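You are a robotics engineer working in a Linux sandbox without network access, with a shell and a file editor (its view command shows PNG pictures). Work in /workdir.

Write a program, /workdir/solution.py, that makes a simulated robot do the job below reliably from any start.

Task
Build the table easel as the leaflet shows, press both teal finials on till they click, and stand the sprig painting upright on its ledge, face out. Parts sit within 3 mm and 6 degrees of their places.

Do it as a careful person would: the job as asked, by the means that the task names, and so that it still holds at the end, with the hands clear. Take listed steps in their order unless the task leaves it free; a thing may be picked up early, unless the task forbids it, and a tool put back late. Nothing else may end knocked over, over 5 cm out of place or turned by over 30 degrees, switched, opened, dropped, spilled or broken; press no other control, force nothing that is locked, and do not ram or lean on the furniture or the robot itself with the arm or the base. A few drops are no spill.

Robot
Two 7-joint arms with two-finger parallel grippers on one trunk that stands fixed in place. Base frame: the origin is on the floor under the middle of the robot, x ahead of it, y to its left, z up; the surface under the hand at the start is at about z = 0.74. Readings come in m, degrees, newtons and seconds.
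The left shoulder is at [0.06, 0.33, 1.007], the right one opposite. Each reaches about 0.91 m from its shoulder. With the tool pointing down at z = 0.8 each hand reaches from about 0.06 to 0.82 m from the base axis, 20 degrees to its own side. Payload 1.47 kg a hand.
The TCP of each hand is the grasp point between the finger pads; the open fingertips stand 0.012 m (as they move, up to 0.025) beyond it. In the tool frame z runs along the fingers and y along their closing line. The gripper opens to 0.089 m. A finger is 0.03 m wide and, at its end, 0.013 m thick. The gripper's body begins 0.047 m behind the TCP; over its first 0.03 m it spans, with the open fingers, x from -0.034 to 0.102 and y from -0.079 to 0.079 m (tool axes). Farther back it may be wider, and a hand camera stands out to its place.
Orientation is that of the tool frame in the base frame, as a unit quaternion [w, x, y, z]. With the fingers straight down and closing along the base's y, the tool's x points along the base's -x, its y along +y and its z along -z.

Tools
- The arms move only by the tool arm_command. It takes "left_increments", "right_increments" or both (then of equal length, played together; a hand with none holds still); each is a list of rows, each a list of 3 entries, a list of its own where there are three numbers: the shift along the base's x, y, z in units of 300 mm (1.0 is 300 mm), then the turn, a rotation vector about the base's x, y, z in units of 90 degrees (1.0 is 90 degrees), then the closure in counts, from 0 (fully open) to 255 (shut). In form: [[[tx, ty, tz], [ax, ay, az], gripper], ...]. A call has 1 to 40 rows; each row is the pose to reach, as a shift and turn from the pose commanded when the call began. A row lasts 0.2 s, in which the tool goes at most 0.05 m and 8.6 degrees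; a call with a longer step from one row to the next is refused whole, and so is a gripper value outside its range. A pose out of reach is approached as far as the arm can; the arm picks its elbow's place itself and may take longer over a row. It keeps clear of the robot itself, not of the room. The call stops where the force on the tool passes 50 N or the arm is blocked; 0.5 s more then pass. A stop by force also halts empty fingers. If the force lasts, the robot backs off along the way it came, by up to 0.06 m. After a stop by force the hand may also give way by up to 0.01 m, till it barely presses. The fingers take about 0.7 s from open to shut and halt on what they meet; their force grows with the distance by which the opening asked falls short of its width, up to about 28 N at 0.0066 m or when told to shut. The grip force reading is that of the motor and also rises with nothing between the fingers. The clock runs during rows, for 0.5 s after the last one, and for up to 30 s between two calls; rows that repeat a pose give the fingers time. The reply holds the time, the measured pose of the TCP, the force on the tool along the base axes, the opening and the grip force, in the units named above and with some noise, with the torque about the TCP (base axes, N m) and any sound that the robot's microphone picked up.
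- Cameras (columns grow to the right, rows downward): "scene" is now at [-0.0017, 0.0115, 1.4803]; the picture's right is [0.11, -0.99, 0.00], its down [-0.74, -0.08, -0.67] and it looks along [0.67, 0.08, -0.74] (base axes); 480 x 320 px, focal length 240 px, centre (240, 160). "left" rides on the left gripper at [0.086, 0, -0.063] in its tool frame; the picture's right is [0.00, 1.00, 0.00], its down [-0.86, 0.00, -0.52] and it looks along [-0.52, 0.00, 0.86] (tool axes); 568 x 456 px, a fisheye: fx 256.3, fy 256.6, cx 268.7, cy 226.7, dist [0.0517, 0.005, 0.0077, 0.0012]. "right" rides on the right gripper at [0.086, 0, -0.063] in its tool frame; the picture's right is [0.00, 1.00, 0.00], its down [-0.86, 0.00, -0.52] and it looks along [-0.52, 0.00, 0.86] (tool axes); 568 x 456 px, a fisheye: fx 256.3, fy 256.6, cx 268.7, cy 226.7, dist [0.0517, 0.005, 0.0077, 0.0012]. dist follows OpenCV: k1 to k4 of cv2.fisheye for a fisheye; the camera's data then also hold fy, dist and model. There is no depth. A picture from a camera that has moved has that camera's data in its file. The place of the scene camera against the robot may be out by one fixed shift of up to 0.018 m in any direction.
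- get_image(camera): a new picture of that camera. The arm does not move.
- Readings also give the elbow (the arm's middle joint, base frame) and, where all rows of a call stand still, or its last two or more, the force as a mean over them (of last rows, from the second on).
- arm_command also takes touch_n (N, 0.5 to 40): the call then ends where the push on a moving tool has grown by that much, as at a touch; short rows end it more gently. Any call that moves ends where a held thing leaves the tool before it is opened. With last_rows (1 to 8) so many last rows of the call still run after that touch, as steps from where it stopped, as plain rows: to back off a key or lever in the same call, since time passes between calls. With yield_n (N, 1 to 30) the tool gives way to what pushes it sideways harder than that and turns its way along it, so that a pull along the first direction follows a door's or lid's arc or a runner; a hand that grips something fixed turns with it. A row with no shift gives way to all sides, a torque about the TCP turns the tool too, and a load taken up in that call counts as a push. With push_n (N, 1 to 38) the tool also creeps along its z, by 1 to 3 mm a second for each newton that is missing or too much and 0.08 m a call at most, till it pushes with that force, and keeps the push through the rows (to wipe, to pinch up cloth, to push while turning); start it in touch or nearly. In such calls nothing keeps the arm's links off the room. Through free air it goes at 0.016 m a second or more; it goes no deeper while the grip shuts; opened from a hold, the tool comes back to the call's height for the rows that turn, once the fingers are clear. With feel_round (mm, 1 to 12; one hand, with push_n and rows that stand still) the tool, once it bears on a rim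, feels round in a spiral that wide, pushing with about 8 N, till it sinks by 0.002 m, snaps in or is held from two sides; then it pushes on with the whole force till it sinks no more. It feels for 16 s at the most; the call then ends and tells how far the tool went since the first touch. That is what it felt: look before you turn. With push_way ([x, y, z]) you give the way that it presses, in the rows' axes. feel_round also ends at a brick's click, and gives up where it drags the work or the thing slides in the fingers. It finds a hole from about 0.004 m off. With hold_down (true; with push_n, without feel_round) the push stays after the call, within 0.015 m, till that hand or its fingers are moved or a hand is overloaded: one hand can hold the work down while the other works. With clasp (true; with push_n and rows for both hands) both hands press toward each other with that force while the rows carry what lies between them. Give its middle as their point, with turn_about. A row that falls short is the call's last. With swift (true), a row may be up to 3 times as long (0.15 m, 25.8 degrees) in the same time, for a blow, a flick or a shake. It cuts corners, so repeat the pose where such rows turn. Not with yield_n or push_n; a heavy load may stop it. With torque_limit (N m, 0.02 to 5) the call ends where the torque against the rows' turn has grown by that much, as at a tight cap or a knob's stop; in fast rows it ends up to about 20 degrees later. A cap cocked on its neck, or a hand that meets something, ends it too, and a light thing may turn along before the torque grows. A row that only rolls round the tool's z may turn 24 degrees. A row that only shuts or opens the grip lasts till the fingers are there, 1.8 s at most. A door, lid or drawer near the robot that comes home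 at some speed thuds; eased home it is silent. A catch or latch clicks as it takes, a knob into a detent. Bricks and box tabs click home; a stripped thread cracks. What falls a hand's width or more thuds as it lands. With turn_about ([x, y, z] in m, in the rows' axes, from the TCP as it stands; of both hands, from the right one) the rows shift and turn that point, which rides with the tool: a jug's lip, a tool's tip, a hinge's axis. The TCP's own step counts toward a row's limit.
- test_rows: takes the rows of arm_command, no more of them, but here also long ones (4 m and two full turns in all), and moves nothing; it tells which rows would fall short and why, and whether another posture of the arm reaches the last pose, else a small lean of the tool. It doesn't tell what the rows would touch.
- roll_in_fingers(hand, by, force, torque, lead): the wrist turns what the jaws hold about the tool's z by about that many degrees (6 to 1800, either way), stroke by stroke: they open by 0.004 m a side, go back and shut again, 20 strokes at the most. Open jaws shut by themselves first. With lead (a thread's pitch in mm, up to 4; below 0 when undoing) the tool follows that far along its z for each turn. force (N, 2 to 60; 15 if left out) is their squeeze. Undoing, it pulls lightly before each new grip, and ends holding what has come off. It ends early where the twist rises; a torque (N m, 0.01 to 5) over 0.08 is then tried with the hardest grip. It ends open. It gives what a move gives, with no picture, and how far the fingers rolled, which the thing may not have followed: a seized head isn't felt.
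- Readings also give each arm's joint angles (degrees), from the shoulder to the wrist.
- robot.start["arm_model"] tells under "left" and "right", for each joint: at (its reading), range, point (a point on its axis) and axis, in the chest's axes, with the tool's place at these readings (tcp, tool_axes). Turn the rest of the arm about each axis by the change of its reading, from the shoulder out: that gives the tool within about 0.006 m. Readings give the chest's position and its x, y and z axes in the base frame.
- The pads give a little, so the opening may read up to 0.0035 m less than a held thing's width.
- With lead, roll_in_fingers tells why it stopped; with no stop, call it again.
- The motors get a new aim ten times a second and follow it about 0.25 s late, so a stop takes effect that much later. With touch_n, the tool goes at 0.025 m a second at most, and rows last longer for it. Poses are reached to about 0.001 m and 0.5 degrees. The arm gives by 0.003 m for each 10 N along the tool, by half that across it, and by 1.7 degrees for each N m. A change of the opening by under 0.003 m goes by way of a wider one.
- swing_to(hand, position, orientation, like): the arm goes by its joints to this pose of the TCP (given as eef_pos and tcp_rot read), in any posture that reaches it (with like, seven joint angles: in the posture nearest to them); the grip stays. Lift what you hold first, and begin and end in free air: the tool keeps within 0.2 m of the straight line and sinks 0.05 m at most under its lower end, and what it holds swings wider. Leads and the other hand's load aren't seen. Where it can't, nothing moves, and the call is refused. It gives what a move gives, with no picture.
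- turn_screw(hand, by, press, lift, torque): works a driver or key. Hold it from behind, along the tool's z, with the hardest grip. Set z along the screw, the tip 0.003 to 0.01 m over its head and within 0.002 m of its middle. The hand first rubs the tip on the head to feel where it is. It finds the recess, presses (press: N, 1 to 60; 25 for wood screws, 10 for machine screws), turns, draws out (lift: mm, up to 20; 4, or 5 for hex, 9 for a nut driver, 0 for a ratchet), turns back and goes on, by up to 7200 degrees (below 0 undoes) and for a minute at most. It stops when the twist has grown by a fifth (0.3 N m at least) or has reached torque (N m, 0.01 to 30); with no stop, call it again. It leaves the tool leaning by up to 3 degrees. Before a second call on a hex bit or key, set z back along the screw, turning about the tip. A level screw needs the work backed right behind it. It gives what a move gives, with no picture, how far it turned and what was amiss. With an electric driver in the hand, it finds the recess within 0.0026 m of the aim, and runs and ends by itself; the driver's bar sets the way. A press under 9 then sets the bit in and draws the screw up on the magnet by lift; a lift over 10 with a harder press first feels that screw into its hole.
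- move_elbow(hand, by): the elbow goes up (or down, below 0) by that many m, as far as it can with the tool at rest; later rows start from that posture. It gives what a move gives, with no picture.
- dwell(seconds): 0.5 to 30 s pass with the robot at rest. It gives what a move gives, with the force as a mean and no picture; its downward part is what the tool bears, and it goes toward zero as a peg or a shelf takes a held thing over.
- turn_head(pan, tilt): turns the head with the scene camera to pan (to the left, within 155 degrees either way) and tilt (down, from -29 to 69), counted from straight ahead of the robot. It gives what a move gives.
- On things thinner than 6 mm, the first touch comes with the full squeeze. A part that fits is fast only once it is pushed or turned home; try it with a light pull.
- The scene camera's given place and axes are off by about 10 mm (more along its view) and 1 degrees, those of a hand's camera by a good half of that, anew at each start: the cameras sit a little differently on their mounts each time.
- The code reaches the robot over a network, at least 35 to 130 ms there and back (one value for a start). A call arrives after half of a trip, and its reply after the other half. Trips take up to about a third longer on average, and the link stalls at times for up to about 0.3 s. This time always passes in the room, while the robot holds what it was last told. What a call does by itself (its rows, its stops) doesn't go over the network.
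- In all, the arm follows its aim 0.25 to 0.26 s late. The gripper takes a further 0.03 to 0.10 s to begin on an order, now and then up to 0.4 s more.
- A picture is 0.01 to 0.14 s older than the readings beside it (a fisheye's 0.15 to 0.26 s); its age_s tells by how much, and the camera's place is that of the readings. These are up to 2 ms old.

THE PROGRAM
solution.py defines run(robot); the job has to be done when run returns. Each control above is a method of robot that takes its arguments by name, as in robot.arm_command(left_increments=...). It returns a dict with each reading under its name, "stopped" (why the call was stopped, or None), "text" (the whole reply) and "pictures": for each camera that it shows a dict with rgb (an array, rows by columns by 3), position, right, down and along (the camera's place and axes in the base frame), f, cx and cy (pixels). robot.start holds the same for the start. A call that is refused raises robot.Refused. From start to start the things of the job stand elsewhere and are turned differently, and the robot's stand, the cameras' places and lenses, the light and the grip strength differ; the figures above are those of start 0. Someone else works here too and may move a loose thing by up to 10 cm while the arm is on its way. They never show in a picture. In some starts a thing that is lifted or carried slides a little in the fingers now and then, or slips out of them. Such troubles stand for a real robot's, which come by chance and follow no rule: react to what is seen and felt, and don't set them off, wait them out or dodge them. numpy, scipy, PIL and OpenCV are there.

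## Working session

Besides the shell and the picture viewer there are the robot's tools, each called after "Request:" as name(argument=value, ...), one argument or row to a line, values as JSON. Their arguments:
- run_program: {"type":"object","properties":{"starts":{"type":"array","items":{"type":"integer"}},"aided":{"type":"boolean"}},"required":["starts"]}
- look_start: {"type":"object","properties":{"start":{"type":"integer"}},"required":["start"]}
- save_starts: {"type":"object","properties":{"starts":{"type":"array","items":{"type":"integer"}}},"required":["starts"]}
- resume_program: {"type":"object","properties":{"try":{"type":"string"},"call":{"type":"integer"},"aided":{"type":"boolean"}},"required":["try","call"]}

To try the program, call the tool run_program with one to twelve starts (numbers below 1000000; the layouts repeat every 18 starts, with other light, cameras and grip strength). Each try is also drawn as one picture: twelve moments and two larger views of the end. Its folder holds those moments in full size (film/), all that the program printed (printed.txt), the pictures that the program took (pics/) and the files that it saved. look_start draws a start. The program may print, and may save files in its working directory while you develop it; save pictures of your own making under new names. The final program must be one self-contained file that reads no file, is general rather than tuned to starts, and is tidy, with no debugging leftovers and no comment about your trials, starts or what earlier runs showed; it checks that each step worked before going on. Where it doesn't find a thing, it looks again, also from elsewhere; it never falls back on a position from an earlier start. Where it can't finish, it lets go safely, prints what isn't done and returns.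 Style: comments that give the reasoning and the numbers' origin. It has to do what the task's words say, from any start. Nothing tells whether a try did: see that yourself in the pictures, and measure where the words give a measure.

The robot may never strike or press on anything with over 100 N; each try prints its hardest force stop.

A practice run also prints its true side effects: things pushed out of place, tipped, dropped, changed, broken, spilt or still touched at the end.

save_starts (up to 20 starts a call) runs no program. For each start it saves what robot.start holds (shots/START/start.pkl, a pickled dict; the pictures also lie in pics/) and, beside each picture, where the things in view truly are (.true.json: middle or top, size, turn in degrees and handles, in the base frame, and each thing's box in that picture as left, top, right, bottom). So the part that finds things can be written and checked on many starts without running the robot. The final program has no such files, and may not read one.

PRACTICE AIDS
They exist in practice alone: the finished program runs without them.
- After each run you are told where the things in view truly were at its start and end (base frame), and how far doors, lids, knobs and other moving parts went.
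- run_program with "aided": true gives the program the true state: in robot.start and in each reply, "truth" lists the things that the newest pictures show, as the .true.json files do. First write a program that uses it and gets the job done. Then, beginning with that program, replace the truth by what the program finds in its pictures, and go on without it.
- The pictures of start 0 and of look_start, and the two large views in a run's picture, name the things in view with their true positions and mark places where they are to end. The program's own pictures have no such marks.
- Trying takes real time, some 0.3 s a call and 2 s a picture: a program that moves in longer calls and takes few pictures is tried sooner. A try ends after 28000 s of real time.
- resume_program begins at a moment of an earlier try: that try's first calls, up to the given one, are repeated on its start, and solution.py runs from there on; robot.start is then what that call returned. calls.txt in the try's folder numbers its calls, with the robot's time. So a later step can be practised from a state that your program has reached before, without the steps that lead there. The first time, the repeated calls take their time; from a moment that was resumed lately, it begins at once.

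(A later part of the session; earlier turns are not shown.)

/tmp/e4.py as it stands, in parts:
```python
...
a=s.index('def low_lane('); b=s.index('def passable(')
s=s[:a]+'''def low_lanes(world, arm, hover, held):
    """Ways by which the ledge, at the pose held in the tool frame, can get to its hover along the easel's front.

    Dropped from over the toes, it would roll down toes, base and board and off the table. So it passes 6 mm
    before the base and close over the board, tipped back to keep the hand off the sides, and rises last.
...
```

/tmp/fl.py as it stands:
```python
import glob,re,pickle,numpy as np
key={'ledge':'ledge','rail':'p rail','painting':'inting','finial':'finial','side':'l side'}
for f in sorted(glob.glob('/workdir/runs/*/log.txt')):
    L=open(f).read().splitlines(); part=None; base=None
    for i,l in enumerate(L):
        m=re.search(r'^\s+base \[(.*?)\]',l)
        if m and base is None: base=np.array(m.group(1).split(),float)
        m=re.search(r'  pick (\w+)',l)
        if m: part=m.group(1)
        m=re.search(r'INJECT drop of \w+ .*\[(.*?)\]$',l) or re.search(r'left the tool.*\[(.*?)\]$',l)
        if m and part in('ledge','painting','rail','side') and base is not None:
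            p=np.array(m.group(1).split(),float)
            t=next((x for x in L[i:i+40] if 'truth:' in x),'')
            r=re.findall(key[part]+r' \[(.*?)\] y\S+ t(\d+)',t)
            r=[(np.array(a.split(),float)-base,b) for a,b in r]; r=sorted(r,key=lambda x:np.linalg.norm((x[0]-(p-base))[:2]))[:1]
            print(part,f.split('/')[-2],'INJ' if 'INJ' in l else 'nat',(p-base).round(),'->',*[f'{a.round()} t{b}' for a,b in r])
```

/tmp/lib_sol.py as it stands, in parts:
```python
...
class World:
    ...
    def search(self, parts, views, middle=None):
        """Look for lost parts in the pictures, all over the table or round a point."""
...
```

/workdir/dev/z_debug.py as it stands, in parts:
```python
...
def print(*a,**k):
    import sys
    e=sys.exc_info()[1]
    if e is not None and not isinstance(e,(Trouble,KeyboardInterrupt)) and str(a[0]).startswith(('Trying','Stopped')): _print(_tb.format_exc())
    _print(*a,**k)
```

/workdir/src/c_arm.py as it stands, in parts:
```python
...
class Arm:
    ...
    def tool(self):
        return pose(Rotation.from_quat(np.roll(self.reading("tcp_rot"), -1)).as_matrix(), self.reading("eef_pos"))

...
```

```bash
cd /workdir; python3 /tmp/fl.py | grep 051_; for s in 90 98 96; do echo == $s; awk '/STEP ledge/{f=1} f' runs/051_start$s/log.txt | grep "INJECT\|truth\|  pick\|push left\|push right\|Trying\|feel\|FORCE" | sed "s/truth: l side[^;]*; l side[^;]*;/truth:/; s/inting[^;]*;//; s/  */ /g" | cut -c1-220; done
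```

```text
ledge 051_start112 INJ [-85.  54.  29.] -> [-81.  55.  -7.] t0
ledge 051_start112 INJ [-85.  72.  30.] -> [-79.  73.  -7.] t0
ledge 051_start112 INJ [-21. 356.  23.] -> [-25. 357.  -7.] t0
ledge 051_start112 nat [-91. 161.  46.] -> [-78. 164.  -7.] t0
ledge 051_start113 INJ [-85.  60.  29.] -> [-80.  51.  -7.] t0
ledge 051_start113 INJ [-67.  -0.  64.] -> [-132.   -2.  -16.] t155
ledge 051_start90 INJ [-86.   0.  39.] -> [-77.  -3.  -7.] t0
ledge 051_start90 INJ [ -86. -160.   40.] -> [ -82. -159.   -7.] t0
ledge 051_start91 INJ [-79. 168.  44.] -> [-114.  157.   -6.] t100
ledge 051_start91 INJ [-85.  21.  39.] -> [-78.  13.  -7.] t0
ledge 051_start91 INJ [-86. -88.  30.] -> [-116.  -83.  -10.] t90
ledge 051_start96 INJ [-85.  90.  29.] -> [-78.  82.  -8.] t0
ledge 051_start96 INJ [-85.  80.  29.] -> [-96.  72.  -8.] t0
ledge 051_start98 INJ [-85.  18.  30.] -> [-82.  11.  -7.] t0
ledge 051_start98 INJ [-67.   0.  63.] -> [-140.    8.  -16.] t155
ledge 051_start98 INJ [ -4. 340.  47.] -> [  6. 326. -10.] t155
== 90
[340s c79 p24] pick ledge left at [713.5 399.6 772.8] lean 0 roll -59 grasp [-3.5 0. 27.7] open 45 cost 0.0
[374s c92 p26] INJECT drop of ledge at row 9/13 [496.5 100.3 802.3]
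Trying again: injected drop.
[409s c105 p29] truth: ledge [505. 97. 756.] y-87 t0; p rail [713. -35. 752.] y69 t0; finial [758. 296. 757.] y-90 t0; finial [224. 34. 13.] y-6 t132; l base [582. 100. 755.] y-90 t0
[502s c115 p34] push right way [-0. -1. -0.] len 80 at [502. 192.1 782.8] z [ 0. 0. -1.] y [0. 1. 0.]
[524s c119 p34] feel 5N -> False short by [0.4 0.7 0. ] F=[-0.3 0.1 0.2] 
Trying again: the ledge had to be pushed.
[562s c133 p37] truth: ledge [508. 20. 756.] y-87 t0; p rail [713. -35. 752.] y70 t0; finial [758. 296. 757.] y-90 t0; finial [224. 34. 13.] y-6 t132; l base [582. 100. 755.] y-90 t0
[616s c143 p42] pick ledge right at [510.5 -12.6 775.2] lean 0 roll 122 grasp [ -3.5 -32. 29.9] open 45 cost 0.4
[670s c158 p46] feel 5N -> True short by [-0.5 0. 18.1] F=[0. 0.8 0.7] 
[676s c161 p46] pick ledge right at [ 567.3 -260.3 773. ] lean 0 roll 8 grasp [-3.5 0. 27.7] open 45 cost 0.0
[696s c169 p48] INJECT drop of ledge at row 17/20 [495.7 -59.9 802.7]
Trying again: injected drop.
[727s c180 p51] truth: ledge [500. -59. 756.] y-89 t0; p rail [713. -35. 752.] y70 t0; finial [758. 296. 757.] y-90 t0; finial [224. 34. 13.] y-6 t132; l base [582. 100. 755.] y-90 t0
[776s c190 p56] pick ledge right at [499.6 -27.7 775.2] lean 0 roll 124 grasp [-3.5 32. 29.9] open 45 cost 0.5
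[827s c206 p60] feel 5N -> True short by [ 0.3 -0.5 18.5] F=[ 0.6 0.7 -0.5] 
[835s c209 p60] pick ledge right at [ 566.7 -260.1 773. ] lean 0 roll 8 grasp [-3.5 0. 27.7] open 45 cost 0.0
[880s c223 p64] feel 5N -> True short by [-0.7 0.3 9.9] F=[0.5 0.2 1.2] 
== 98
[337s c94 p29] pick ledge left at [445.1 393. 772.7] lean 0 roll 27 grasp [-3.5 0. 27.7] open 45 cost 0.0
[362s c103 p31] INJECT drop of ledge at row 8/13 [346.8 118.3 792.5]
Trying again: injected drop.
[393s c114 p34] truth: ledge [350. 111. 756.] y-88 t0; p rail [411. -20. 752.] y-168 t0; finial [318. 104. 751.] y18 t0; finial [ 431. -176. 757.] y168 t0; l base [432. 100. 755.] y-90 t0
[441s c124 p39] push right way [ 0. 1. -0.] len 120 at [345.8 16.3 783.1] z [ 0. 0. -1.] y [0. 1. 0.]
[456s c129 p39] feel 5N -> False short by [-1.8 -0.3 -0.7] F=[-0.5 0.3 -1.5] 
Trying again: the ledge had to be pushed.
[498s c141 p42] truth: ledge [358. 229. 756.] y-93 t0; p rail [411. -20. 752.] y-168 t0; finial [318. 104. 751.] y18 t0; finial [ 431. -176. 757.] y168 t0; l base [432. 100. 755.] y-90 t0
[548s c151 p47] pick ledge right at [358. 228.5 773.3] lean 0 roll -25 grasp [-3.5 0. 27.7] open 45 cost 0.0
[582s c163 p49] INJECT drop of ledge at row 10/12 [365.1 100.1 826.2]
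Trying again: injected drop.
[620s c175 p52] truth: ledge [292. 108. 747.] y-102 t155; p rail [411. -20. 752.] y-168 t0; finial [184. 112. 57.] y-176 t180; finial [ 431. -176. 757.] y168 t0; l base [432. 100. 755.] y-90 t0
[689s c185 p57] pick ledge left at [274.7 79.1 774.6] lean 18 roll 52 grasp [ -5.5 -32. -19.5] open 46 cost 1.0
[714s c194 p59] INJECT drop of ledge at row 19/22 [428.1 439.9 809.7]
Trying again: injected drop.
[759s c208 p62] truth: ledge [438. 426. 753.] y-35 t155; p rail [411. -20. 752.] y-168 t0; finial [184. 112. 57.] y-176 t180; finial [ 431. -176. 757.] y168 t0; l base [432. 100. 755.] y-90 t0
[823s c218 p67] pick ledge left at [431.5 417.5 780.6] lean 18 roll 48 grasp [ -5.5 0. -19.5] open 46 cost 0.7
[861s c231 p71] feel 5N -> True short by [-0.4 0.1 6.1] F=[-0.5 -0.1 0.2] 
[920s c244 p76] pick ledge left at [446.6 476.4 785.7] lean 0 roll 20 grasp [23.2 0. 6. ] open 30 cost 0.0
[965s c261 p80] feel 5N -> True short by [ 0.3 0.7 15.6] F=[0.3 0.7 0.5] 
[1011s c274 p85] pick ledge left at [447.2 473.1 773.2] lean 0 roll 20 grasp [-3.5 0. 27.7] open 45 cost 0.0
[1057s c291 p89] feel 5N -> True short by [ 0.1 0.9 11.1] F=[-0.4 0.1 0.3] 
== 96
[338s c77 p24] pick ledge left at [650.5 185.2 773.2] lean 0 roll -112 grasp [-3.5 0. 27.7] open 45 cost 0.5
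[370s c89 p26] INJECT drop of ledge at row 4/13 [396.7 189.7 792.9]
Trying again: injected drop.
[406s c103 p29] truth: ledge [404. 182. 756.] y-90 t0; p rail [348. 164. 746.] y87 t0; finial [349. 350. 751.] y33 t0; finial [579. -55. 757.] y-24 t0; l base [482. 100. 755.] y-90 t0
[454s c113 p34] pick ledge left at [404.7 214.4 775.5] lean 0 roll 71 grasp [-3.5 32. 29.9] open 35 cost 0.6
[502s c130 p38] feel 5N -> True short by [-1.1 0.1 19. ] F=[-0.6 0.9 0.4] 
[508s c133 p38] pick ledge left at [466.8 460.2 773.3] lean 0 roll 18 grasp [-3.5 0. 27.7] open 45 cost 0.0
[536s c144 p40] INJECT drop of ledge at row 4/12 [397.4 180.4 792.5]
Trying again: injected drop.
[568s c156 p43] truth: ledge [386. 172. 756.] y-90 t0; p rail [345. 165. 746.] y90 t0; finial [349. 350. 751.] y33 t0; finial [579. -55. 757.] y-24 t0; l base [482. 100. 755.] y-90 t0
[617s c166 p48] pick ledge right at [386.3 172.3 778.7] lean 0 roll -33 grasp [-3.5 0. 33.2] open 35 cost 2.3
[669s c184 p52] feel 5N -> True short by [ 0. -0.1 10.2] F=[-0.6 -0.7 -0.1] 
```

```bash
cd /workdir; cat > /tmp/fl2.py <<'EOF'
import glob,re,pickle,numpy as np
for f in sorted(glob.glob('/workdir/runs/*/log.txt')):
    L=open(f).read().splitlines(); part=None; base=None; others=[]; pk=None
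    for i,l in enumerate(L):
        m=re.search(r'^\s+base \[(.*?)\]',l)
        if m and base is None: base=np.array(m.group(1).split(),float)
        m=re.search(r'  pick (\w+) \w+ at \[(.*?)\]',l)
        if m: part=m.group(1); pk=np.array(m.group(2).split(),float)
        m=re.search(r'INJECT drop of \w+ .*\[(.*?)\]$',l) or re.search(r'left the tool.*\[(.*?)\]$',l)
        if m and part=='finial' and base is not None:
            p=np.array(m.group(1).split(),float)
            t=next((x for x in L[i:i+40] if 'truth:' in x),'')
            r=re.findall(r'finial \[(.*?)\] y\S+ t(\d+)',t)
            r=[(np.array(a.split(),float)-base,b) for a,b in r]; r=[x for x in r if not (x[0][2]>170)]
            print(f.split('/')[-2],'INJ' if 'INJ' in l else 'nat','from',(pk-base).round()[:2],'at',(p-base).round(),'->',*[f'{a.round()} t{b}' for a,b in r])
EOF
python3 /tmp/fl2.py
```

```text
024_start24 INJ from [-133.  250.] at [-79.  11. 184.] -> [  16.  -79. -752.] t76
024_start25 INJ from [-139. -139.] at [-140. -140.   71.] -> [-140. -141.  -12.] t0
024_start29 nat from [ 115. -196.] at [ 140. -159.  180.] -> [  94. -132.   -6.] t180
042_start47 INJ from [ 116. -195.] at [-15. -42. 204.] -> [-21. -25.  46.] t0
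045_start54 INJ from [-93. -38.] at [-92. -39.  64.] -> [176. 196.  -6.] t0 [-93. -34.  -6.] t0
045_start55 INJ from [-61. 128.] at [-15. 105. 204.] -> [ -7. 104.  -6.] t0 [ 192. -105.   -6.] t0
045_start58 INJ from [ 65. 262.] at [ 54. 222.  69.] -> [ 81. 249.  -6.] t180 [ -80. -335.   -6.] t0
046_start58 INJ from [ 65. 262.] at [ 63. 262.  24.] -> [ 63. 259.  -6.] t0 [ -80. -335.   -6.] t0
046_start58 INJ from [ 63. 258.] at [ 62. 258.  24.] -> [ 61. 256.  -6.] t0 [ -80. -335.   -6.] t0
046_start58 INJ from [ -80. -335.] at [ -59. -286.   62.] -> [ -54. -274.   -6.] t0
046_start58 INJ from [ -54. -275.] at [   7. -142.  166.] -> [ -8. -95.  -6.] t180
046_start60 INJ from [  97. -155.] at [153.  88. 137.] -> [-133.  250.  -12.] t0 [181.  68.  -6.] t180
046_start60 INJ from [-49. 333.] at [-32. 284.  62.] -> [-25. 271.  -6.] t0 [192.  60.  -6.] t180
046_start60 INJ from [-25. 271.] at [ 13. 140. 165.] -> [-25. 135.  -6.] t180 [173.  62.  -4.] t131
046_start61 INJ from [137.  89.] at [ 34. 128. 188.] -> [-139. -139.  -12.] t0
046_start61 INJ from [-139. -140.] at [ 25.  58. 204.] -> [-14. 359.  -6.] t76
046_start61 INJ from [24. 59.] at [ 25. 105. 204.] -> [-14. 359.  -6.] t76 [57. 93. -6.] t180
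046_start61 INJ from [-15. 360.] at [ 25. 105. 204.] -> [ 24. 105.  -6.] t0 [137. 359.  -4.] t131
047_start62 INJ from [-115.    4.] at [-98.  29.  64.] -> [-88.  34.  -6.] t0 [  -1. -276.   -6.] t0
047_start62 INJ from [  -1. -276.] at [  24. -105.  204.] -> [  25. -105.   -6.] t0
047_start63 INJ from [-129.   70.] at [-64. 204.  98.] -> [-58. 221.  -6.] t0 [ 131. -158.   -6.] t0
047_start63 INJ from [ 131. -158.] at [  50. -119.  168.] -> [  37. -111.   -6.] t0
047_start64 INJ from [-90.  34.] at [-70.  53. 110.] -> [-130.   67.  -12.] t76 [  -5. -304.   -6.] t0
047_start65 INJ from [-22. 238.] at [ 11. 139. 168.] -> [ 45. 150.  -6.] t180 [ 116. -196.   -6.] t0
047_start65 INJ from [ 116. -196.] at [152. -27. 178.] -> [ 47. 359.  -4.] t131 [136.  -9.  -6.] t0
048_start66 INJ from [-112. -327.] at [ 24. -89. 203.] -> [ 23. -76.  12.] t0
048_start68 nat from [ 30. 230.] at [ 21.  18. 222.] -> [36. 12. -6.] t76 [-132. -300.  -12.] t0
048_start70 INJ from [ -56. -116.] at [ 24.  57. 204.] -> [-59. 347.  -6.] t0 [ 98. 160.  -6.] t79
048_start70 nat from [106. 359.] at [  22. -105.  224.] -> [162.  -4.  -6.] t76
048_start70 nat from [160.  -0.] at [166.   4.  64.] -> [167. -15.  -6.] t0
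048_start70 nat from [167. -15.] at [ 173. -186.  151.] -> [204. -94.  -6.] t180
048_start70 nat from [170. -76.] at [167. -30.  96.] ->
048_start71 INJ from [-114.   51.] at [ 24.  42. 204.] -> [  57. -257.   -6.] t0
048_start71 INJ from [  57. -257.] at [  24. -105.  204.] -> [  26. -104.   -6.] t0
050_start86 INJ from [ 30. 230.] at [ 26. 147. 177.] -> [40. 98. -4.] t132 [-132. -300.  -12.] t0
050_start86 INJ from [-132. -300.] at [ -44. -251.   64.] -> [ -37. -248.   -6.] t0
050_start87 INJ from [ -65. -124.] at [ -65. -125.   24.] -> [ -64. -124.   -6.] t0
050_start88 INJ from [ -56. -116.] at [ 24. 105. 204.] -> [-59. 347.  -6.] t0 [24. 92. -6.] t0
050_start89 INJ from [-114.   51.] at [-103.   32.  128.] -> [-93.  20.  -6.] t0
050_start95 INJ from [203. 240.] at [ 45. 125. 204.] -> [ 70. 144.  -6.] t0 [  98. -213.   -6.] t0
```

```bash
cd /workdir; dev/build.sh; python3 -m pyflakes solution.py 2>/dev/null || python3 - <<'EOF'
import ast,re
s=open('/workdir/solution.py').read(); t=ast.parse(s)
names=[n.name for n in ast.walk(t) if isinstance(n,(ast.FunctionDef,ast.ClassDef))]+[x.id for n in t.body if isinstance(n,ast.Assign) for g in n.targets for x in ast.walk(g) if isinstance(x,ast.Name)]
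print('unused',[n for n in set(names) if len(re.findall(r'\b'+n+r'\b',s))<2])
print('long',[i for i,l in enumerate(s.splitlines(),1) if len(l)>120], len(s.splitlines()))
EOF
grep -n -i "truth\|debug\|trial\|open(\|start [0-9]\|runs\b\|pickle\|earlier" solution.py; cat src/b_view.py; sed -n '/^def is_clear/,$p' src/f_plan.py
```

```text
unused ['run']
long [] 2529
463:    """The edge map that belongs to an edge which runs along (dx, dy)."""
# ---------------------------------------------------------------- pictures

class View:
    """A picture with its camera; a hand's picture also knows where the gripper hides the room."""

    def __init__(self, picture, tool=None, opening=FULL_OPENING, mount=None):
        self.rgb = np.asarray(picture["rgb"])
        self.focal = np.array([picture["f"], picture.get("fy", picture["f"])])
        self.centre, self.dist = np.array([picture["cx"], picture["cy"]]), picture.get("dist")
        axes = np.transpose([picture["right"], picture["down"], picture["along"]])
        self.pose = pose(Rotation.from_matrix(axes).as_matrix(), picture["position"])
        self.tool, self.opening, self.widened = tool, opening, {}
        if mount is not None:
            self.remount(mount)

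    def remount(self, mount):
        """Place the camera by the tool's reading and its mount: that is truer than its stated place."""
        self.pose = self.tool @ mount

    @property
    def eye(self):
        return self.pose[:3, 3]

    def bend(self, angle):
        """The fisheye's image radius (in focal lengths) for an angle off its axis, as cv2.fisheye has it."""
        square, (k1, k2, k3, k4) = angle * angle, self.dist
        return angle * (1 + square * (k1 + square * (k2 + square * (k3 + square * k4))))

    def project(self, points):
        local = (points - self.eye) @ self.pose[:3, :3]
        if self.dist is None:
            return local[..., :2] / np.maximum(local[..., 2:], 1e-3) * self.focal + self.centre
        radius = np.hypot(local[..., 0], local[..., 1]) + 1e-12
        scale = self.bend(np.arctan2(radius, local[..., 2])) / radius
        return local[..., :2] * scale[..., None] * self.focal + self.centre

    def rays(self, pixels):
        flat = (pixels - self.centre) / self.focal
        depth = np.ones(flat.shape[:-1])
        if self.dist is not None:
            radius, angles = np.linalg.norm(flat, axis=-1) + 1e-9, np.linspace(0, 1.55, 400)
            depth = radius / np.tan(np.interp(radius, self.bend(angles), angles))
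        return unit(np.concatenate([flat, depth[..., None]], -1)) @ self.pose[:3, :3].T

    def sample(self, image, pixels, method=cv2.INTER_LINEAR):
        """Values of an image at rows of pixels; 0 outside it."""
        pixels = np.asarray(pixels, np.float32)
        return cv2.remap(image, pixels[..., 0], pixels[..., 1], method)

    def open_view(self):
        """1 where the picture shows the room: inside the lens's circle (63 degrees) and beside the gripper."""
        mask = np.zeros(self.rgb.shape[:2], np.uint8)
        mask[3:-3, 3:-3] = 1
        if self.tool is not None:
            lens = np.zeros_like(mask)
            cv2.circle(lens, tuple(self.centre.astype(int).tolist()), int(self.bend(1.1) * self.focal[0]), 1, -1)
            mask &= lens
            for solid in hand_at(self.opening).solids[:5] + hand_at(self.opening).solids[7:8]:
                for a, b, c in solid.corners[ConvexHull(solid.corners).simplices]:
                    rim = np.vstack([np.linspace(a, b, 6), np.linspace(b, c, 6), np.linspace(c, a, 6)])
                    cv2.fillPoly(mask, [self.project(apply(self.tool, rim)).round().astype(np.int32)], 0)
            mask = cv2.erode(mask, np.ones((5, 5), np.uint8))
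        return mask

    def sees(self, points, solids=(), grow=1.0 * MM):
        """Which points are in the open part of the picture and not behind one of the solids."""
        if not len(points):
            return np.zeros(0, bool)
        seen = self.sample(self.open_view, self.project(points)[None], cv2.INTER_NEAREST)[0] > 0
        low, high = np.minimum(points.min(0), self.eye) - abs(grow), np.maximum(points.max(0), self.eye) + abs(grow)
        for solid in solids:
            if (solid.low < high).all() and (solid.high > low).all():
                seen[seen] = ~solid.hides(points[seen], self.eye, grow)
        return seen

    def smooth(self):
        return cv2.GaussianBlur(self.rgb.astype(np.float32), (0, 0), 0.6)

    def edges(self):
        return edge_maps(self.smooth)

    def edges_near(self, reach):
        """The edge maps, widened so that an edge still counts from about reach pixels away, and their cells' size."""
        reach = int(np.clip(round(reach), 0, 9))
        cell = 1 + reach // 3
        if reach not in self.widened:
            self.widened[reach] = widen(self.edges, reach)[:, cell // 2::cell, cell // 2::cell].copy()
        return self.widened[reach], cell


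BINS = 12          # directions that an edge map tells apart
FAINT = 0.022      # slope (share of the local brightness a pixel) that counts half; wood grain stays under it


def firmness(slope):
    return slope ** 2 / (slope ** 2 + FAINT ** 2)


def edge_maps(image):
    """For each direction of the normal, how firmly (0 to 255) each pixel lies on such an edge."""
    light = cv2.GaussianBlur(image.mean(2), (0, 0), 3) + 25
    gx, gy = (cv2.Sobel(image, -1, dx, 1 - dx, scale=1 / 8) for dx in (1, 0))
    cosine, sine = (gx * gx - gy * gy).mean(2), 2 * (gx * gy).mean(2)
    power = np.hypot(cosine, sine) + 1e-9
    crest = np.minimum(1.5 * power / cv2.dilate(power, None), 1)   # thins a strong edge to its middle
    firm = 255 * firmness(np.sqrt(power) / light) * crest
    return np.array([firm * np.maximum((cosine * float(np.cos(a)) + sine * float(np.sin(a))) / power, 0) ** 4
                     for a in np.arange(BINS) * 2 * np.pi / BINS], np.uint8)


def widen(maps, reach):
    if not reach:
        return maps
    disc = cv2.getStructuringElement(cv2.MORPH_ELLIPSE, (2 * ((reach + 1) // 2) + 1,) * 2)
    return np.array([cv2.GaussianBlur(cv2.dilate(m, disc), (0, 0), 0.6 * reach) for m in maps])


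def direction_bin(dx, dy):
    """The edge map that belongs to an edge which runs along (dx, dy)."""
    return np.rint(np.arctan2(dx, -dy) * BINS / np.pi).astype(int) % BINS


def is_clear(chain, poses, points, solids, need):
    """Whether an arm can go straight from pose to pose, with the tool's points no nearer to solids than need."""
    way = along(poses, 0.012, 6)
    if any(clearance(apply(T, points), solids, abs(need) + MM) < need for T in way):
        return False
    q = chain.natural(poses[0], strict=False)
    if q is None:   # a leaning hand's posture is more surely found from the upright end
        way, q = way[::-1], chain.natural(poses[-1], strict=False)
    for T in way:
        q = None if q is None else chain.solve(T, q, strict=False)
        if q is None or chain.wrist_room(q, solids) < 0.005:
            return False
    return True


def route(world, chain, start, goal, points, part=None):
    """Poses by which a tool gets from start to goal with its points clear of everything but a part, or None.

    It rises, crosses and sinks, or comes in level from the front. An empty hand takes the lowest crossing,
    a laden one the way on which a slip would do the least harm.
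    """
    margin = 0.02   # also covers a part that slides in the fingers on the way
    solids = world.obstacles(part)

    def room(T):
        return clearance(apply(T, points), solids, margin)

    @functools.cache
    def exit_from(end, height, front):
        """The poses that lead from the start (0) or the goal (1) into free air at a height, or None."""
        T = (start, goal)[end]
        for back, righting in itertools.product((0, 0.04, 0.08), (0, 0.6) if tilt(T) < 160 else (0,)):
            ahead = shift(-front * world.board[:3, 0]) @ T @ shift(0, 0, -back)
            above = about(ahead[:3, 3], turn(unit(np.cross(T[:3, 2], -Z)), righting * (180 - tilt(T)))) @ ahead
            if height > ahead[2, 3]:
                above = chain.within_reach(shift(0, 0, height - ahead[2, 3]) @ above)
            need = min(2.5 * MM, room(T) - 0.7 * MM)
            if above is not None and room(above) >= margin and is_clear(chain, [T, ahead, above], points, solids, need):
                return ahead, above
        return None

    def cost(option):
        height, leave, detour, front = option
        if not part:
            return height + 0.35 * np.hypot(*detour) + 0.5 * front
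        first, last = start[:3, 3], goal[:3, 3] - front * world.board[:3, 0]
        corners = np.array([first, first, (first + last) / 2 + (*detour, 0), last, last, goal[:3, 3]])
        corners[1:4, 2] = np.maximum(corners[1:4, 2], (leave, height, height))
        legs = np.diff(corners, axis=0)
        x, _, fall = apply(table, corners[:-1] + np.multiply.outer((0.1, 0.3, 0.5, 0.7, 0.9), legs)).T
        # A fallen part tumbles on by up to 60 mm and a third of its fall; off the table it would be lost for good.
        beyond = np.maximum(TABLE_FRONT * MM + 0.06 + fall / 3 - x, 0)
        return np.linalg.norm(legs, axis=1) @ (0.1 + fall + 40 * beyond).mean(1)

    floor, table = min(start[2, 3], goal[2, 3]), inverse(world.table)
    detours = [(0.0, 0.0)] + [(x, y) for x in (-0.2, -0.1, 0, 0.1) for y in (-0.14, 0, 0.14) if x or y]
    slants = start[2, 3] + np.array([0, 0.04] * bool(part))   # heights from which a load may climb on its way
    options = [(height, leave, detour, front) for height in np.arange(floor, max(floor, 1.1) + 0.01, 0.02)
               for leave in (height, *slants[slants < height - 0.03]) for detour in detours
               for front in (0, 0.04, 0.07, 0.1)]
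    for height, leave, detour, front in sorted(options, key=cost):
        first, last = exit_from(0, leave, 0), exit_from(1, height, front)
        if first and last:
            middle = chain.halfway(first[1], last[1])
            middle[:3, 3] += (*detour, max(height - middle[2, 3], 0))
            if room(middle) >= margin and is_clear(chain, [first[1], middle, last[1]], points, solids, margin):
                return [*first, middle, *last[::-1], goal]
    return None


def low_lanes(world, arm, hover, held):
    """Ways by which the ledge, at the pose held in the tool frame, can get to its hover along the easel's front.

    Dropped from over the toes, it would roll down toes, base and board and off the table. So it passes 6 mm
    before the base and close over the board, tipped back to keep the hand off the sides, and rises last.
    """
    base, solids, ledge = world.base.pose, world.obstacles(), apply(held, LEDGE.skin)
    points = np.vstack([hand_at(arm.opening).skin, ledge])
    sagging = np.vstack([points, ledge + 0.015 * Z])   # it may slide down the pads on the way
    side = np.sign(apply(inverse(base), arm.aim[:3, 3])[1])
    for y, z in itertools.product((0.16 * side, -0.16 * side), (0.01, 0.02, 0.03, 0.04)):
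        entry, middle, risen = (base @ shift(place) @ turn(Y, lean) @ inverse(held) for place, lean in (
            ((-0.079, y, z), -15), ((-0.079, 0, z), -15), ((-0.062, 0, 0.053), -8)))
        if (is_clear(arm.chain, [entry, middle], sagging, solids, 6 * MM)
                and is_clear(arm.chain, [middle, risen, hover], points, solids, MM)):
            yield entry, middle, risen, hover


def passable(world, part, take, give, rise):
    """Whether there are ways to a hold, on with the part to another, and away again. What fails is struck out."""
    arm, hand = take.arm, hand_at(take.opening).skin
    laden = np.vstack([hand, apply(inverse(take.grasp.pose), part.shape.skin)])
    for hold, *leg in ((take, arm.rest, take.outside, hand), (give, give.outside, arm.rest, hand, part),
                       (give, shift(0, 0, LIFT) @ take.tool, shift(0, 0, rise) @ give.tool, laden, part)):
        if not route(world, arm.chain, *leg):
            hold.cost = np.inf
            return False
    return True
```

```bash
cd /workdir; cat src/d_see.py
```

```text
# ---------------------------------------------------------------- calibration

def ground_grid(low, high, step):
    """Points (rows along y, columns along x) of a level patch, at z = 0."""
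    xs, ys = np.meshgrid(np.arange(low[0], high[0], step), np.arange(low[1], high[1], step))
    return np.stack([xs, ys, 0 * xs], -1)


def match_patches(views, grid, reach):
    """Pairs of views and the points of a level grid at which both show the same bit of texture."""
    half, flats, masks, pairs = 10, [], [], []
    for view in views:
        pixels = view.project(grid)
        flat = np.log(np.maximum(view.sample(view.rgb.mean(2, np.float32), pixels, cv2.INTER_CUBIC), 0) + 12)
        mask = view.sample(view.open_view, pixels, cv2.INTER_NEAREST)
        mask[np.linalg.norm(grid - view.eye, axis=2) > 0.45] = 0   # too coarse from farther away
        flats.append(cv2.GaussianBlur(flat, (0, 0), 0.9) - cv2.GaussianBlur(flat, (0, 0), 5))
        masks.append(cv2.erode(mask, np.ones((2 * half + 5,) * 2, np.uint8)))
    wide = half + reach
    for i, flat in enumerate(flats):
        corners = cv2.goodFeaturesToTrack(flat, 250, 0.002, 14, mask=masks[i], blockSize=9)
        for (x, y), j in itertools.product([] if corners is None else corners[:, 0].astype(int), range(len(views))):
            if j == i or not masks[j][y, x] or min(x, y, flat.shape[1] - 1 - x, flat.shape[0] - 1 - y) < wide:
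                continue
            likeness = cv2.matchTemplate(flats[j][y - wide:y + wide + 1, x - wide:x + wide + 1],
                                         flat[y - half:y + half + 1, x - half:x + half + 1], cv2.TM_CCOEFF_NORMED)
            _, best, _, (a, b) = cv2.minMaxLoc(likeness)
            if best < 0.8 or min(a, b) == 0 or max(a, b) == 2 * reach:
                continue
            n = likeness[b - 1:b + 2, a - 1:a + 2].astype(float)
            cross = (n[0, 2] + n[2, 0] - n[0, 0] - n[2, 2]) / 4
            sharpness = np.array([[2 * best - n[1, 0] - n[1, 2], cross], [cross, 2 * best - n[0, 1] - n[2, 1]]])
            if np.linalg.eigvalsh(sharpness)[0] > 0.02:   # a spot, not a line
                peak = np.linalg.solve(sharpness, [n[1, 2] - n[1, 0], n[2, 1] - n[0, 1]]) / 2 + (a - reach, b - reach)
                pairs.append((i, j, *grid[y, x], *(grid[y, x] + np.r_[peak, 0] * (grid[0, 1, 0] - grid[0, 0, 0]))))
    pairs = np.reshape(pairs, (-1, 8))
    return pairs[:, 0].astype(int), pairs[:, 1].astype(int), pairs[:, 2:5], pairs[:, 5:]


def calibrate(views, height):
    """A hand camera's true mount: the one with which sight lines to the same spots meet best.

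    Also returns the share of lines that then meet within 0.5 mm, as a check.
    """
    eyes = np.array([view.eye for view in views])
    grid = ground_grid(eyes.min(0) - 0.2, eyes.max(0) + 0.2, MM) + height * Z
    stated, change = inverse(views[0].tool) @ views[0].pose, np.zeros(6)

    def mount(change):
        return stated @ shift(change[:3]) @ turn(change[3:], np.degrees(1))

    def cameras():
        return np.array([view.pose[:3, :3] for view in views]), np.array([view.eye for view in views])

    def misses(change):
        for view in views:
            view.remount(mount(change))
        axes, eyes = cameras()
        a, b = np.einsum("nij,nj->ni", axes[first], sight_a), np.einsum("nij,nj->ni", axes[second], sight_b)
        across_a, across_b = np.cross(eyes[second] - eyes[first], a), np.cross(eyes[second] - eyes[first], b)
        miss = (across_a * b).sum(1) / np.sqrt((across_a ** 2 + across_b ** 2).sum(1) + 1e-12)
        return np.r_[miss / MM, change * np.repeat([25, 20], 3)]   # a weak pull toward the stated mount

    for reach, scales in ((24, (1.5, 0.5)), (5, (0.2,)), (4, (0.2,))):
        first, second, spot_a, spot_b = match_patches(views, grid, reach)
        axes, eyes = cameras()
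        sight_a = np.einsum("ni,nij->nj", spot_a - eyes[first], axes[first])
        sight_b = np.einsum("ni,nij->nj", spot_b - eyes[second], axes[second])
        for scale in scales:
            change = least_squares(misses, change, loss="cauchy", f_scale=scale, x_scale=MM).x
        met = np.abs(misses(change)[:-6]) < 0.5
    return mount(change), met.sum() / max(len(met), 100)


# ---------------------------------------------------------------- fitting a part to pictures

def moves(steps, frame):
    """Rigid motions from rows of (shift, rotation vector in degrees), given in a frame's axes about its origin."""
    T = np.tile(np.eye(4), (len(steps), 1, 1))
    T[:, :3, :3], T[:, :3, 3] = Rotation.from_rotvec(steps[:, 3:], degrees=True).as_matrix(), steps[:, :3]
    return frame @ T @ inverse(frame)


def visible_edges(shape, T, views, others):
    """For the nearest views that show some of a part: the view and the edge points and tangents (part's frame)."""
    found = []
    for view in sorted(views, key=lambda view: distance(view.pose, T)):
        if len(found) == 5 and shape is not BOARD:
            break
        if not view.sees(apply(T, np.vstack([shape.corners, shape.points]))).any():
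            continue
        points, tangents = shape.outline(apply(inverse(T), view.eye))
        sight = unit(apply(T, points) - view.eye)
        seen = view.sees(apply(T, points), others) & (np.abs((tangents @ T[:3, :3].T * sight).sum(1)) < 0.95)
        if seen.sum() >= 8:
            found.append((view, points[seen], tangents[seen]))
    return found


def rate(poses, edges, reach):
    """How well each of many poses lays the edges on edges of the pictures (0 to 1), give or take reach."""
    total, count = np.zeros(len(poses)), 0
    thin = max(1, sum(len(points) for _, points, _ in edges) // 160)
    for view, points, tangents in edges:
        places = points[::thin] @ poses[:, :3, :3].transpose(0, 2, 1) + poses[:, None, :3, 3]
        pixels = view.project(places)
        way = view.project(places + MM * tangents[::thin] @ poses[:, :3, :3].transpose(0, 2, 1)) - pixels
        maps, cell = view.edges_near(reach * view.focal[0] / np.linalg.norm(places[0].mean(0) - view.eye))
        u, v = (np.clip(np.rint(pixels[..., k]).astype(int), 0, maps.shape[2 - k] * cell - cell) for k in (0, 1))
        total += (maps[direction_bin(way[..., 0], way[..., 1]), v // cell, u // cell] * view.open_view[v, u]).sum(1)
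        count += u.shape[1]
    return total / (255 * max(count, 1))


def nearest_edges(view, places, tangents, reach):
    """For points of a model edge: their normals in the picture, and the way to and firmness of the edge there."""
    pixels = view.project(places)
    way = unit(view.project(places + MM * tangents) - pixels)
    normals = way[:, ::-1] * (1, -1)
    offsets = np.arange(-2.5 * reach - 1.5, 2.5 * reach + 1.51, 0.5)
    lines = pixels[:, None] + offsets[:, None] * normals[:, None]
    strips = np.array([view.sample(view.smooth, lines + k * way[:, None], cv2.INTER_CUBIC) for k in (-1.2, 0, 1.2)])
    profile = strips.mean(0)
    slope = np.sqrt(((profile[:, 2:] - profile[:, :-2]) ** 2).mean(2))
    lengthwise = np.sqrt(((strips[2] - strips[0]) ** 2).mean(2))[:, 2:-2] / 2.4
    left, middle, right = slope[:, :-2], slope[:, 1:-1], slope[:, 2:]
    firm = firmness(np.maximum(middle - lengthwise, 0) / (profile.mean((1, 2))[:, None] + 25))
    firm *= (middle >= left) & (middle > right)
    offset = offsets[2:-2] + 0.25 * (right - left) / np.maximum(2 * middle - left - right, 1e-6)
    pick = np.arange(len(places)), (firm * np.sqrt(middle) * np.exp(-0.5 * (offset / reach) ** 2)).argmax(1)
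    return normals, np.clip(offset[pick], -3 * reach, 3 * reach), firm[pick]


class Fit:
    """A part's pose, the share of its visible edges that the pictures bear out, and how many points that was."""

    def __init__(self, T, support=0.0, count=0):
        self.pose, self.support, self.count = T, support, count


def edge_equations(view, T, points, tangents, reach, frames):
    """What lays a part's edge points on the picture's edges: weighted slopes (six for each frame in which
    the part could be moved) and ways in pixels, and how well each point is borne out already."""
    places, step = apply(T, points), np.repeat([0.1 * MM, 0.1], 3)
    normals, offset, firm = nearest_edges(view, places, tangents @ T[:3, :3].T, reach)
    nudged = np.array([apply(M, places) for frame in frames for M in moves(np.diag(step), frame)])
    slopes = ((view.project(nudged) - view.project(places)) * normals).sum(2).T / np.tile(step, len(frames))
    # Errors of neighbouring points go together, so each counts as if it were 1.2 pixels unsure.
    weight = np.sqrt(firm) / (1 + (offset / reach) ** 2) / 1.2
    return slopes * weight[:, None], offset * weight, firm * np.exp(-0.5 * (offset / 0.8) ** 2)


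def teal(colours):
    """High where green is well over red and, unlike on the blue board, as strong as blue."""
    red, green, blue = np.moveaxis(colours + 8, -1, 0)
    return (green - red) / (green + red) - np.maximum(blue - green, 0) / (blue + green)


def teal_rim(T, edges):
    """The share of a finial's outline that is clearly more teal 1.5 mm inside than as far outside."""
    steps = []
    for view, points, _ in edges:
        spokes = points - FINIAL.middle
        outermost = np.abs(unit(spokes) @ unit(apply(inverse(T), view.eye) - FINIAL.middle)) < 0.55
        places = apply(T, [FINIAL.middle + spokes * scale for scale in (0.87, 1.13)])
        inner, outer = teal(view.sample(view.smooth, view.project(places)))
        steps += np.clip((inner - outer)[outermost] / 0.08, 0, 1).tolist()
    return np.mean(steps or [0])


def refine(shape, T, views, others, guess, spread, frame):
    """Slide the part's edges onto the nearest ones in the pictures, held near the guess by its spread."""
    for reach in (2.0, 2.0, 1.2, 1.2, 0.8, 0.8):
        if reach > 1.5:
            edges = visible_edges(shape, T, views, others)
        if not edges:
            return Fit(T)
        change = inverse(frame) @ T @ inverse(guess) @ frame
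        back = -np.r_[change[:3, 3], rotation_between(np.eye(4), change)] / spread
        slopes, ways, borne = map(np.concatenate, zip(*(edge_equations(view, T, points, tangents, reach, [frame])
                                                        for view, points, tangents in edges)))
        step = np.linalg.lstsq(np.vstack([np.diag(1 / spread), slopes]), np.r_[back, ways], rcond=None)[0]
        T = moves(step[None], frame)[0] @ T
    if shape is FINIAL:   # dark teal has faint edges on the blue board and in its own shadow, but its hue stands out
        return Fit(T, (borne.mean() + teal_rim(T, edges)) / 2, len(borne))
    return Fit(T, borne.mean(), len(borne))


def recalibrate(views, things, fixed):
    """A camera's mount, corrected together with the poses of things (shape, pose) that stand among fixed solids.

    The flat table leaves a shift of the camera and a turn of it hard to tell apart; tall parts do not.
    """
    spread = np.r_[2 * MM, 2 * MM, 2 * MM, 0.4, 0.4, 0.4, [2 * MM, 2 * MM, 0.5 * MM, 0.1, 0.1, 1] * len(things)]
    mount, total = inverse(views[0].tool) @ views[0].pose, np.zeros(len(spread))
    for reach in (2.5, 2.0, 1.5, 1.2, 0.8, 0.8):
        rows, ways = [np.diag(1 / spread)], [-total / spread]
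        for i, (shape, T) in enumerate(things):
            others = fixed + [solid for other, P in things if P is not T for solid in other.at(P)]
            for view, points, tangents in visible_edges(shape, T, views, others):
                slopes, way, _ = edge_equations(view, T, points, tangents, reach, [view.pose, T])
                rows.append(np.hstack([-slopes[:, :6]] + [slopes[:, 6:] * (k == i) for k in range(len(things))]))
                ways.append(way)
        step = np.linalg.lstsq(np.vstack(rows), np.concatenate(ways), rcond=None)[0]
        total, changes = total + step, moves(step.reshape(-1, 6), np.eye(4))
        mount, things = mount @ changes[0], [(shape, T @ M) for (shape, T), M in zip(things, changes[1:])]
        for view in views:
            view.remount(mount)
    return mount


def locate(shape, guess, views, others, spread, frame=None):
    """The pose near a guess that fits the pictures best.

    spread is how unsure the guess is: shifts in mm, then turns, in the axes and about the origin of frame
    (left out: the base's axes, the part's middle). A cloud of poses is narrowed down round by round.
    """
    frame = shift(apply(guess, shape.middle)) if frame is None else frame
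    spread = np.asarray(spread, float) * np.repeat([MM, 1], 3)
    edges = visible_edges(shape, guess, views, others)
    if not edges:
        return Fit(guess)
    arm = apply(inverse(frame) @ guess, shape.corners)
    effect = np.r_[1, 1, 1, [np.radians(np.linalg.norm(np.cross(axis, arm), axis=1).mean()) for axis in np.eye(3)]]
    wide = spread * effect > 0.8 * MM
    random, steps, scatter = np.random.default_rng(0), np.zeros((1, 6)), spread * wide
    while (scatter * effect).max() > 0.8 * MM:
        cloud = steps[random.integers(len(steps), size=900)] + random.normal(size=(900, 6)) * scatter
        steps = np.vstack([steps, cloud])
        reach = (scatter * effect).max() * 0.3
        merit = rate(moves(steps, frame) @ guess, edges, reach) - 0.006 * ((steps / spread) ** 2).sum(1)
        kept, best = [], merit.max()
        while len(kept) < 8 and merit.max() > best - 0.12:   # the best, but not all from one peak
            kept.append(merit.argmax())
            merit[np.linalg.norm((steps - steps[kept[-1]]) * effect, axis=1) < 2 * reach] = -np.inf
        steps, scatter = steps[kept], np.minimum(scatter, 1.3 * reach / effect)
    fits = [refine(shape, T, views, others, guess, spread, frame) for T in moves(steps[:3], frame) @ guess]
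    return max(fits, key=lambda fit: fit.support)


def track(shape, guess, views, others, near, far, frame=None):
    """As locate, for a part that most likely has not moved (near) but may have (far)."""
    kept, moved = (locate(shape, guess, views, others, spread, frame) for spread in (near, far))
    chance = max(0.03, 2.5 / max(moved.count, 1))   # the fewer the points, the more a freer fit gains by luck
    return moved if moved.support > kept.support + chance else kept


def redness(shape, T, views, others):
    """How much redder than green a part looks (logarithm of the ratio)."""
    values = []
    for view in views:
        points = apply(T, shape.skin)
        points = points[view.sees(points, others + shape.at(T), -0.5 * MM)]
        if len(points):
            colours = view.sample(view.smooth, view.project(points)[None])[0] + 5
            values += np.log(colours[:, 0] / colours[:, 1]).tolist()
    return np.median(values or [0])


# ---------------------------------------------------------------- searching the table

def peaks(scores, count, apart):
    """Rows and columns of the highest values of a map, at least apart cells from each other."""
    scores, found = scores.copy(), []
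    for _ in range(count):
        _, _, _, (column, row) = cv2.minMaxLoc(scores)
        found.append((row, column))
        cv2.circle(scores, (column, row), apart, -1.0, -1)
    return found


class Sweep:
    """Pictures redrawn as seen from straight above at chosen heights, to look for parts all over the table."""
    STEP = 3 * MM

    def __init__(self, views, ground):
        self.views, self.ground, self.known = views, ground, {}

    def edges(self, height):
        if height not in self.known:
            self.known[height] = self.layer(lambda flat: widen(edge_maps(flat), 1), height)
        return self.known[height]

    def layer(self, measure, height):
        """A measure of the redrawn pictures, averaged over those that show each spot."""
        total, weights, places = 0, 0.02, self.ground + height * Z
        for view in self.views:
            pixels = view.project(places)
            seen = cv2.erode(view.sample(view.open_view, pixels, cv2.INTER_NEAREST), None)
            steep = unit(view.eye - places)[..., 2]   # slanting views are coarse and often blocked
            weight = (seen * np.maximum(steep, 0) ** 3).astype(np.float32)
            total, weights = total + measure(view.sample(view.smooth, pixels)) * weight, weights + weight
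        return total / weights

    def by_edges(self, shape, rest, count):
        """Poses in which a part, resting as in rest, explains most edges."""
        points, tangents = shape.outline(apply(inverse(rest), Z))
        points, tangents = apply(rest, points), tangents @ rest[:3, :3].T
        chosen = np.flatnonzero((np.abs(tangents[:, 2]) < 0.3) & (points[:, 2] > 3 * MM))
        rows, columns = self.ground.shape[:2]
        rim = int(np.linalg.norm(points[:, :2], axis=1).max() / self.STEP) + 2
        heights = np.round(points[chosen, 2] / (4 * MM)) * 4 * MM
        maps = {h: np.pad(self.edges(h), ((0, 0), (rim, rim), (rim, rim))) for h in set(heights)}
        # A long straight edge in the room is no part: the ends and holes must be there as well as the flanks.
        main = max(tangents[chosen], key=lambda way: (np.abs(tangents[chosen] @ way) > 0.97).sum())
        flank = (np.abs(tangents[chosen] @ main) > 0.97).astype(int)
        best, best_yaw = np.zeros((rows, columns), np.float32), np.zeros((rows, columns))
        for yaw in range(0, 360, 4):
            T, totals = turn(Z, yaw), np.zeros((2, rows, columns), np.float32)
            cells = np.rint(apply(T, points[chosen]) / self.STEP).astype(int) + rim
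            bins = direction_bin(*apply(T, tangents[chosen]).T[:2])
            for (u, v, _), k, h, group in zip(cells, bins, heights, flank):
                totals[group] += maps[h][k, v:v + rows, u:u + columns]
            score = np.sqrt(totals.prod(0) / max(np.bincount(flank).prod(), 1)) / 255
            best_yaw[score > best] = yaw
            best = np.maximum(best, score)
        return [level(self.ground[cell], best_yaw[cell]) @ rest for cell in peaks(best, count, 7)]

    def board(self):
        """The board's rough pose, from the largest blue patch, or None if no patch has the board's size."""
        def blue(flat):
            red, _, blue = cv2.split(flat + 8)
            return (blue - red) / (blue + red)

        blueness = self.layer(blue, 0)   # judged against the bluest tenth, since the colour cast varies
        patch = (blueness > np.percentile(blueness, 90) - 0.08).astype(np.uint8)
        patch = cv2.morphologyEx(patch, cv2.MORPH_OPEN, np.ones((5, 5)))
        patch = cv2.morphologyEx(patch, cv2.MORPH_CLOSE, np.ones((17, 17)))   # bridges the parts that lie on it
        rims = cv2.findContours(patch, cv2.RETR_EXTERNAL, cv2.CHAIN_APPROX_SIMPLE)[0]
        if not rims:
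            return None
        middle, size, angle = cv2.minAreaRect(max(rims, key=cv2.contourArea))
        if np.abs(np.sort(size) * self.STEP - (0.32, 0.78)).max() > 0.07:
            return None
        yaw = (angle + 90 * (size[0] > size[1]) + 90) % 180 - 90
        return level(self.ground[0, 0] + np.r_[middle, 0] * self.STEP, yaw)

    def teal_spots(self, floors):
        """Where something teal lies at one of some heights, the clearest first."""
        spots = []
        for height in floors + 15 * MM:   # a finial is widest there
            scores = cv2.GaussianBlur(self.layer(lambda flat: teal(flat).clip(0), height), (0, 0), 2)
            spots += [(scores[cell], self.ground[cell] + height * Z) for cell in peaks(scores, 6, 8)]
        return [spot for score, spot in sorted(spots, key=lambda pair: -pair[0]) if score > 0.06]


def strange_lines(view, known, table):
    """Long straight edges of a picture, over the table and beside the known edge points.

    Each is a pair of points on the table's plane, where the fisheye's bent lines are straight again.
    """
    step = 1.2 * MM
    plane = ground_grid(view.eye - 0.35, view.eye + 0.35, step) + table.high[2] * Z
    red = view.sample(view.rgb[..., 0].copy(), view.project(plane))   # wood stands out best in red
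    segments, known = cv2.createLineSegmentDetector().detect(red)[0], KDTree(view.project(known))
    for pixels in [] if segments is None else segments.reshape(-1, 2, 2):
        a, b = plane[0, 0] + np.c_[pixels, (0, 0)] * step
        line = np.linspace(a, b, 9)
        if (np.linalg.norm(b - a) > 0.035 and view.sees(line).all()
                and table.gap(line - 0.01 * Z).min() < -9 * MM and np.median(known.query(view.project(line))[0]) > 3):
            yield np.array([a, b])


def lines_in_space(views, known, taken):
    """Straight edges that belong to nothing known (edge points; solids, the table last), the clearest first.

    A line of one picture is tried with its ends at all heights along their sight lines, against the other pictures.
    """
    rises, found = np.array(list(itertools.product(np.arange(0.005, 0.2, 0.005), repeat=2))), []
    stations = np.outer(np.linspace(0.05, 0.95, 10), X), np.tile(X, (10, 1))
    for view in views:
        others = sorted(views, key=lambda other: distance(other.pose, view.pose))[1:5]
        for ends in strange_lines(view, known, taken[-1]):
            tries = ends + (view.eye - ends) * (rises / (view.eye - ends)[:, 2])[..., None]
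            stretches = np.zeros((len(tries), 4, 4))   # each lays the x axis from 0 to 1 onto a try
            stretches[:, :3, 0], stretches[:, :3, 3] = tries[:, 1] - tries[:, 0], tries[:, 0]
            merit = rate(stretches, [(other, *stations) for other in others], 2 * MM)
            merit[np.linalg.norm(stretches[:, :3, 0], axis=1) > 0.155] = 0   # no part is that long
            a, b = tries[merit.argmax()]
            if np.median(np.min([solid.gap(np.linspace(a, b, 9)) for solid in taken], axis=0)) > 4 * MM:
                found.append((merit.max() ** 2 * np.linalg.norm(b - a), a, b))
    lines = []
    for _, a, b in sorted(found, key=lambda line: -line[0]):
        if all(np.linalg.norm(np.cross([a - c, b - c], unit(d - c)), axis=1).max() > 6 * MM for c, d in lines):
            lines.append((a, b))
    return lines


def poses_on_lines(shape, lines, views, taken, count):
    """Likely poses of a part that lies anyhow: each long edge on each line, slid along it and rolled about it."""
    def frame(a, b):
        return pose(Rotation.align_vectors([b - a], [X])[0].as_matrix(), a)

    rolls, rated = np.array([turn(X, angle) for angle in range(0, 360, 9)]), []
    for a, b in lines:
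        poses = [frame(a, b) @ shift(-slide, 0, 0) @ rolls @ inverse(frame(c, d))
                 for edge in shape.edges for c, d in (edge, edge[::-1])
                 for slide in np.arange(-3 * MM, np.linalg.norm(d - c) - np.linalg.norm(b - a) + 6 * MM, 6 * MM)]
        poses = np.reshape(poses, (-1, 4, 4))
        corners = np.unique(shape.corners.round(2), axis=0, return_index=True)[1]
        corners = (shape.corners[corners] @ poses[:, :3, :3].transpose(0, 2, 1) + poses[:, None, :3, 3])
        gaps = np.min([solid.gap(corners.reshape(-1, 3)) for solid in taken], axis=0).reshape(corners.shape[:2]).min(1)
        poses = poses[(gaps > -6 * MM) & (gaps < 12 * MM)]   # it neither sinks into things nor floats
        if len(poses):
            near = sorted(views, key=lambda view: np.linalg.norm(view.eye - a))[:4]
            rated += zip(rate(poses, [(view, shape.points, shape.tangents) for view in near], 2.5 * MM), poses)
    chosen = []
    for _, T in sorted(rated, key=lambda pair: -pair[0])[:300]:
        if all(KDTree(apply(T, shape.points)).query(apply(P, shape.points))[0].mean() > 3 * MM for P in chosen):
            chosen.append(T)
        if len(chosen) == count:
            break
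    return chosen
```

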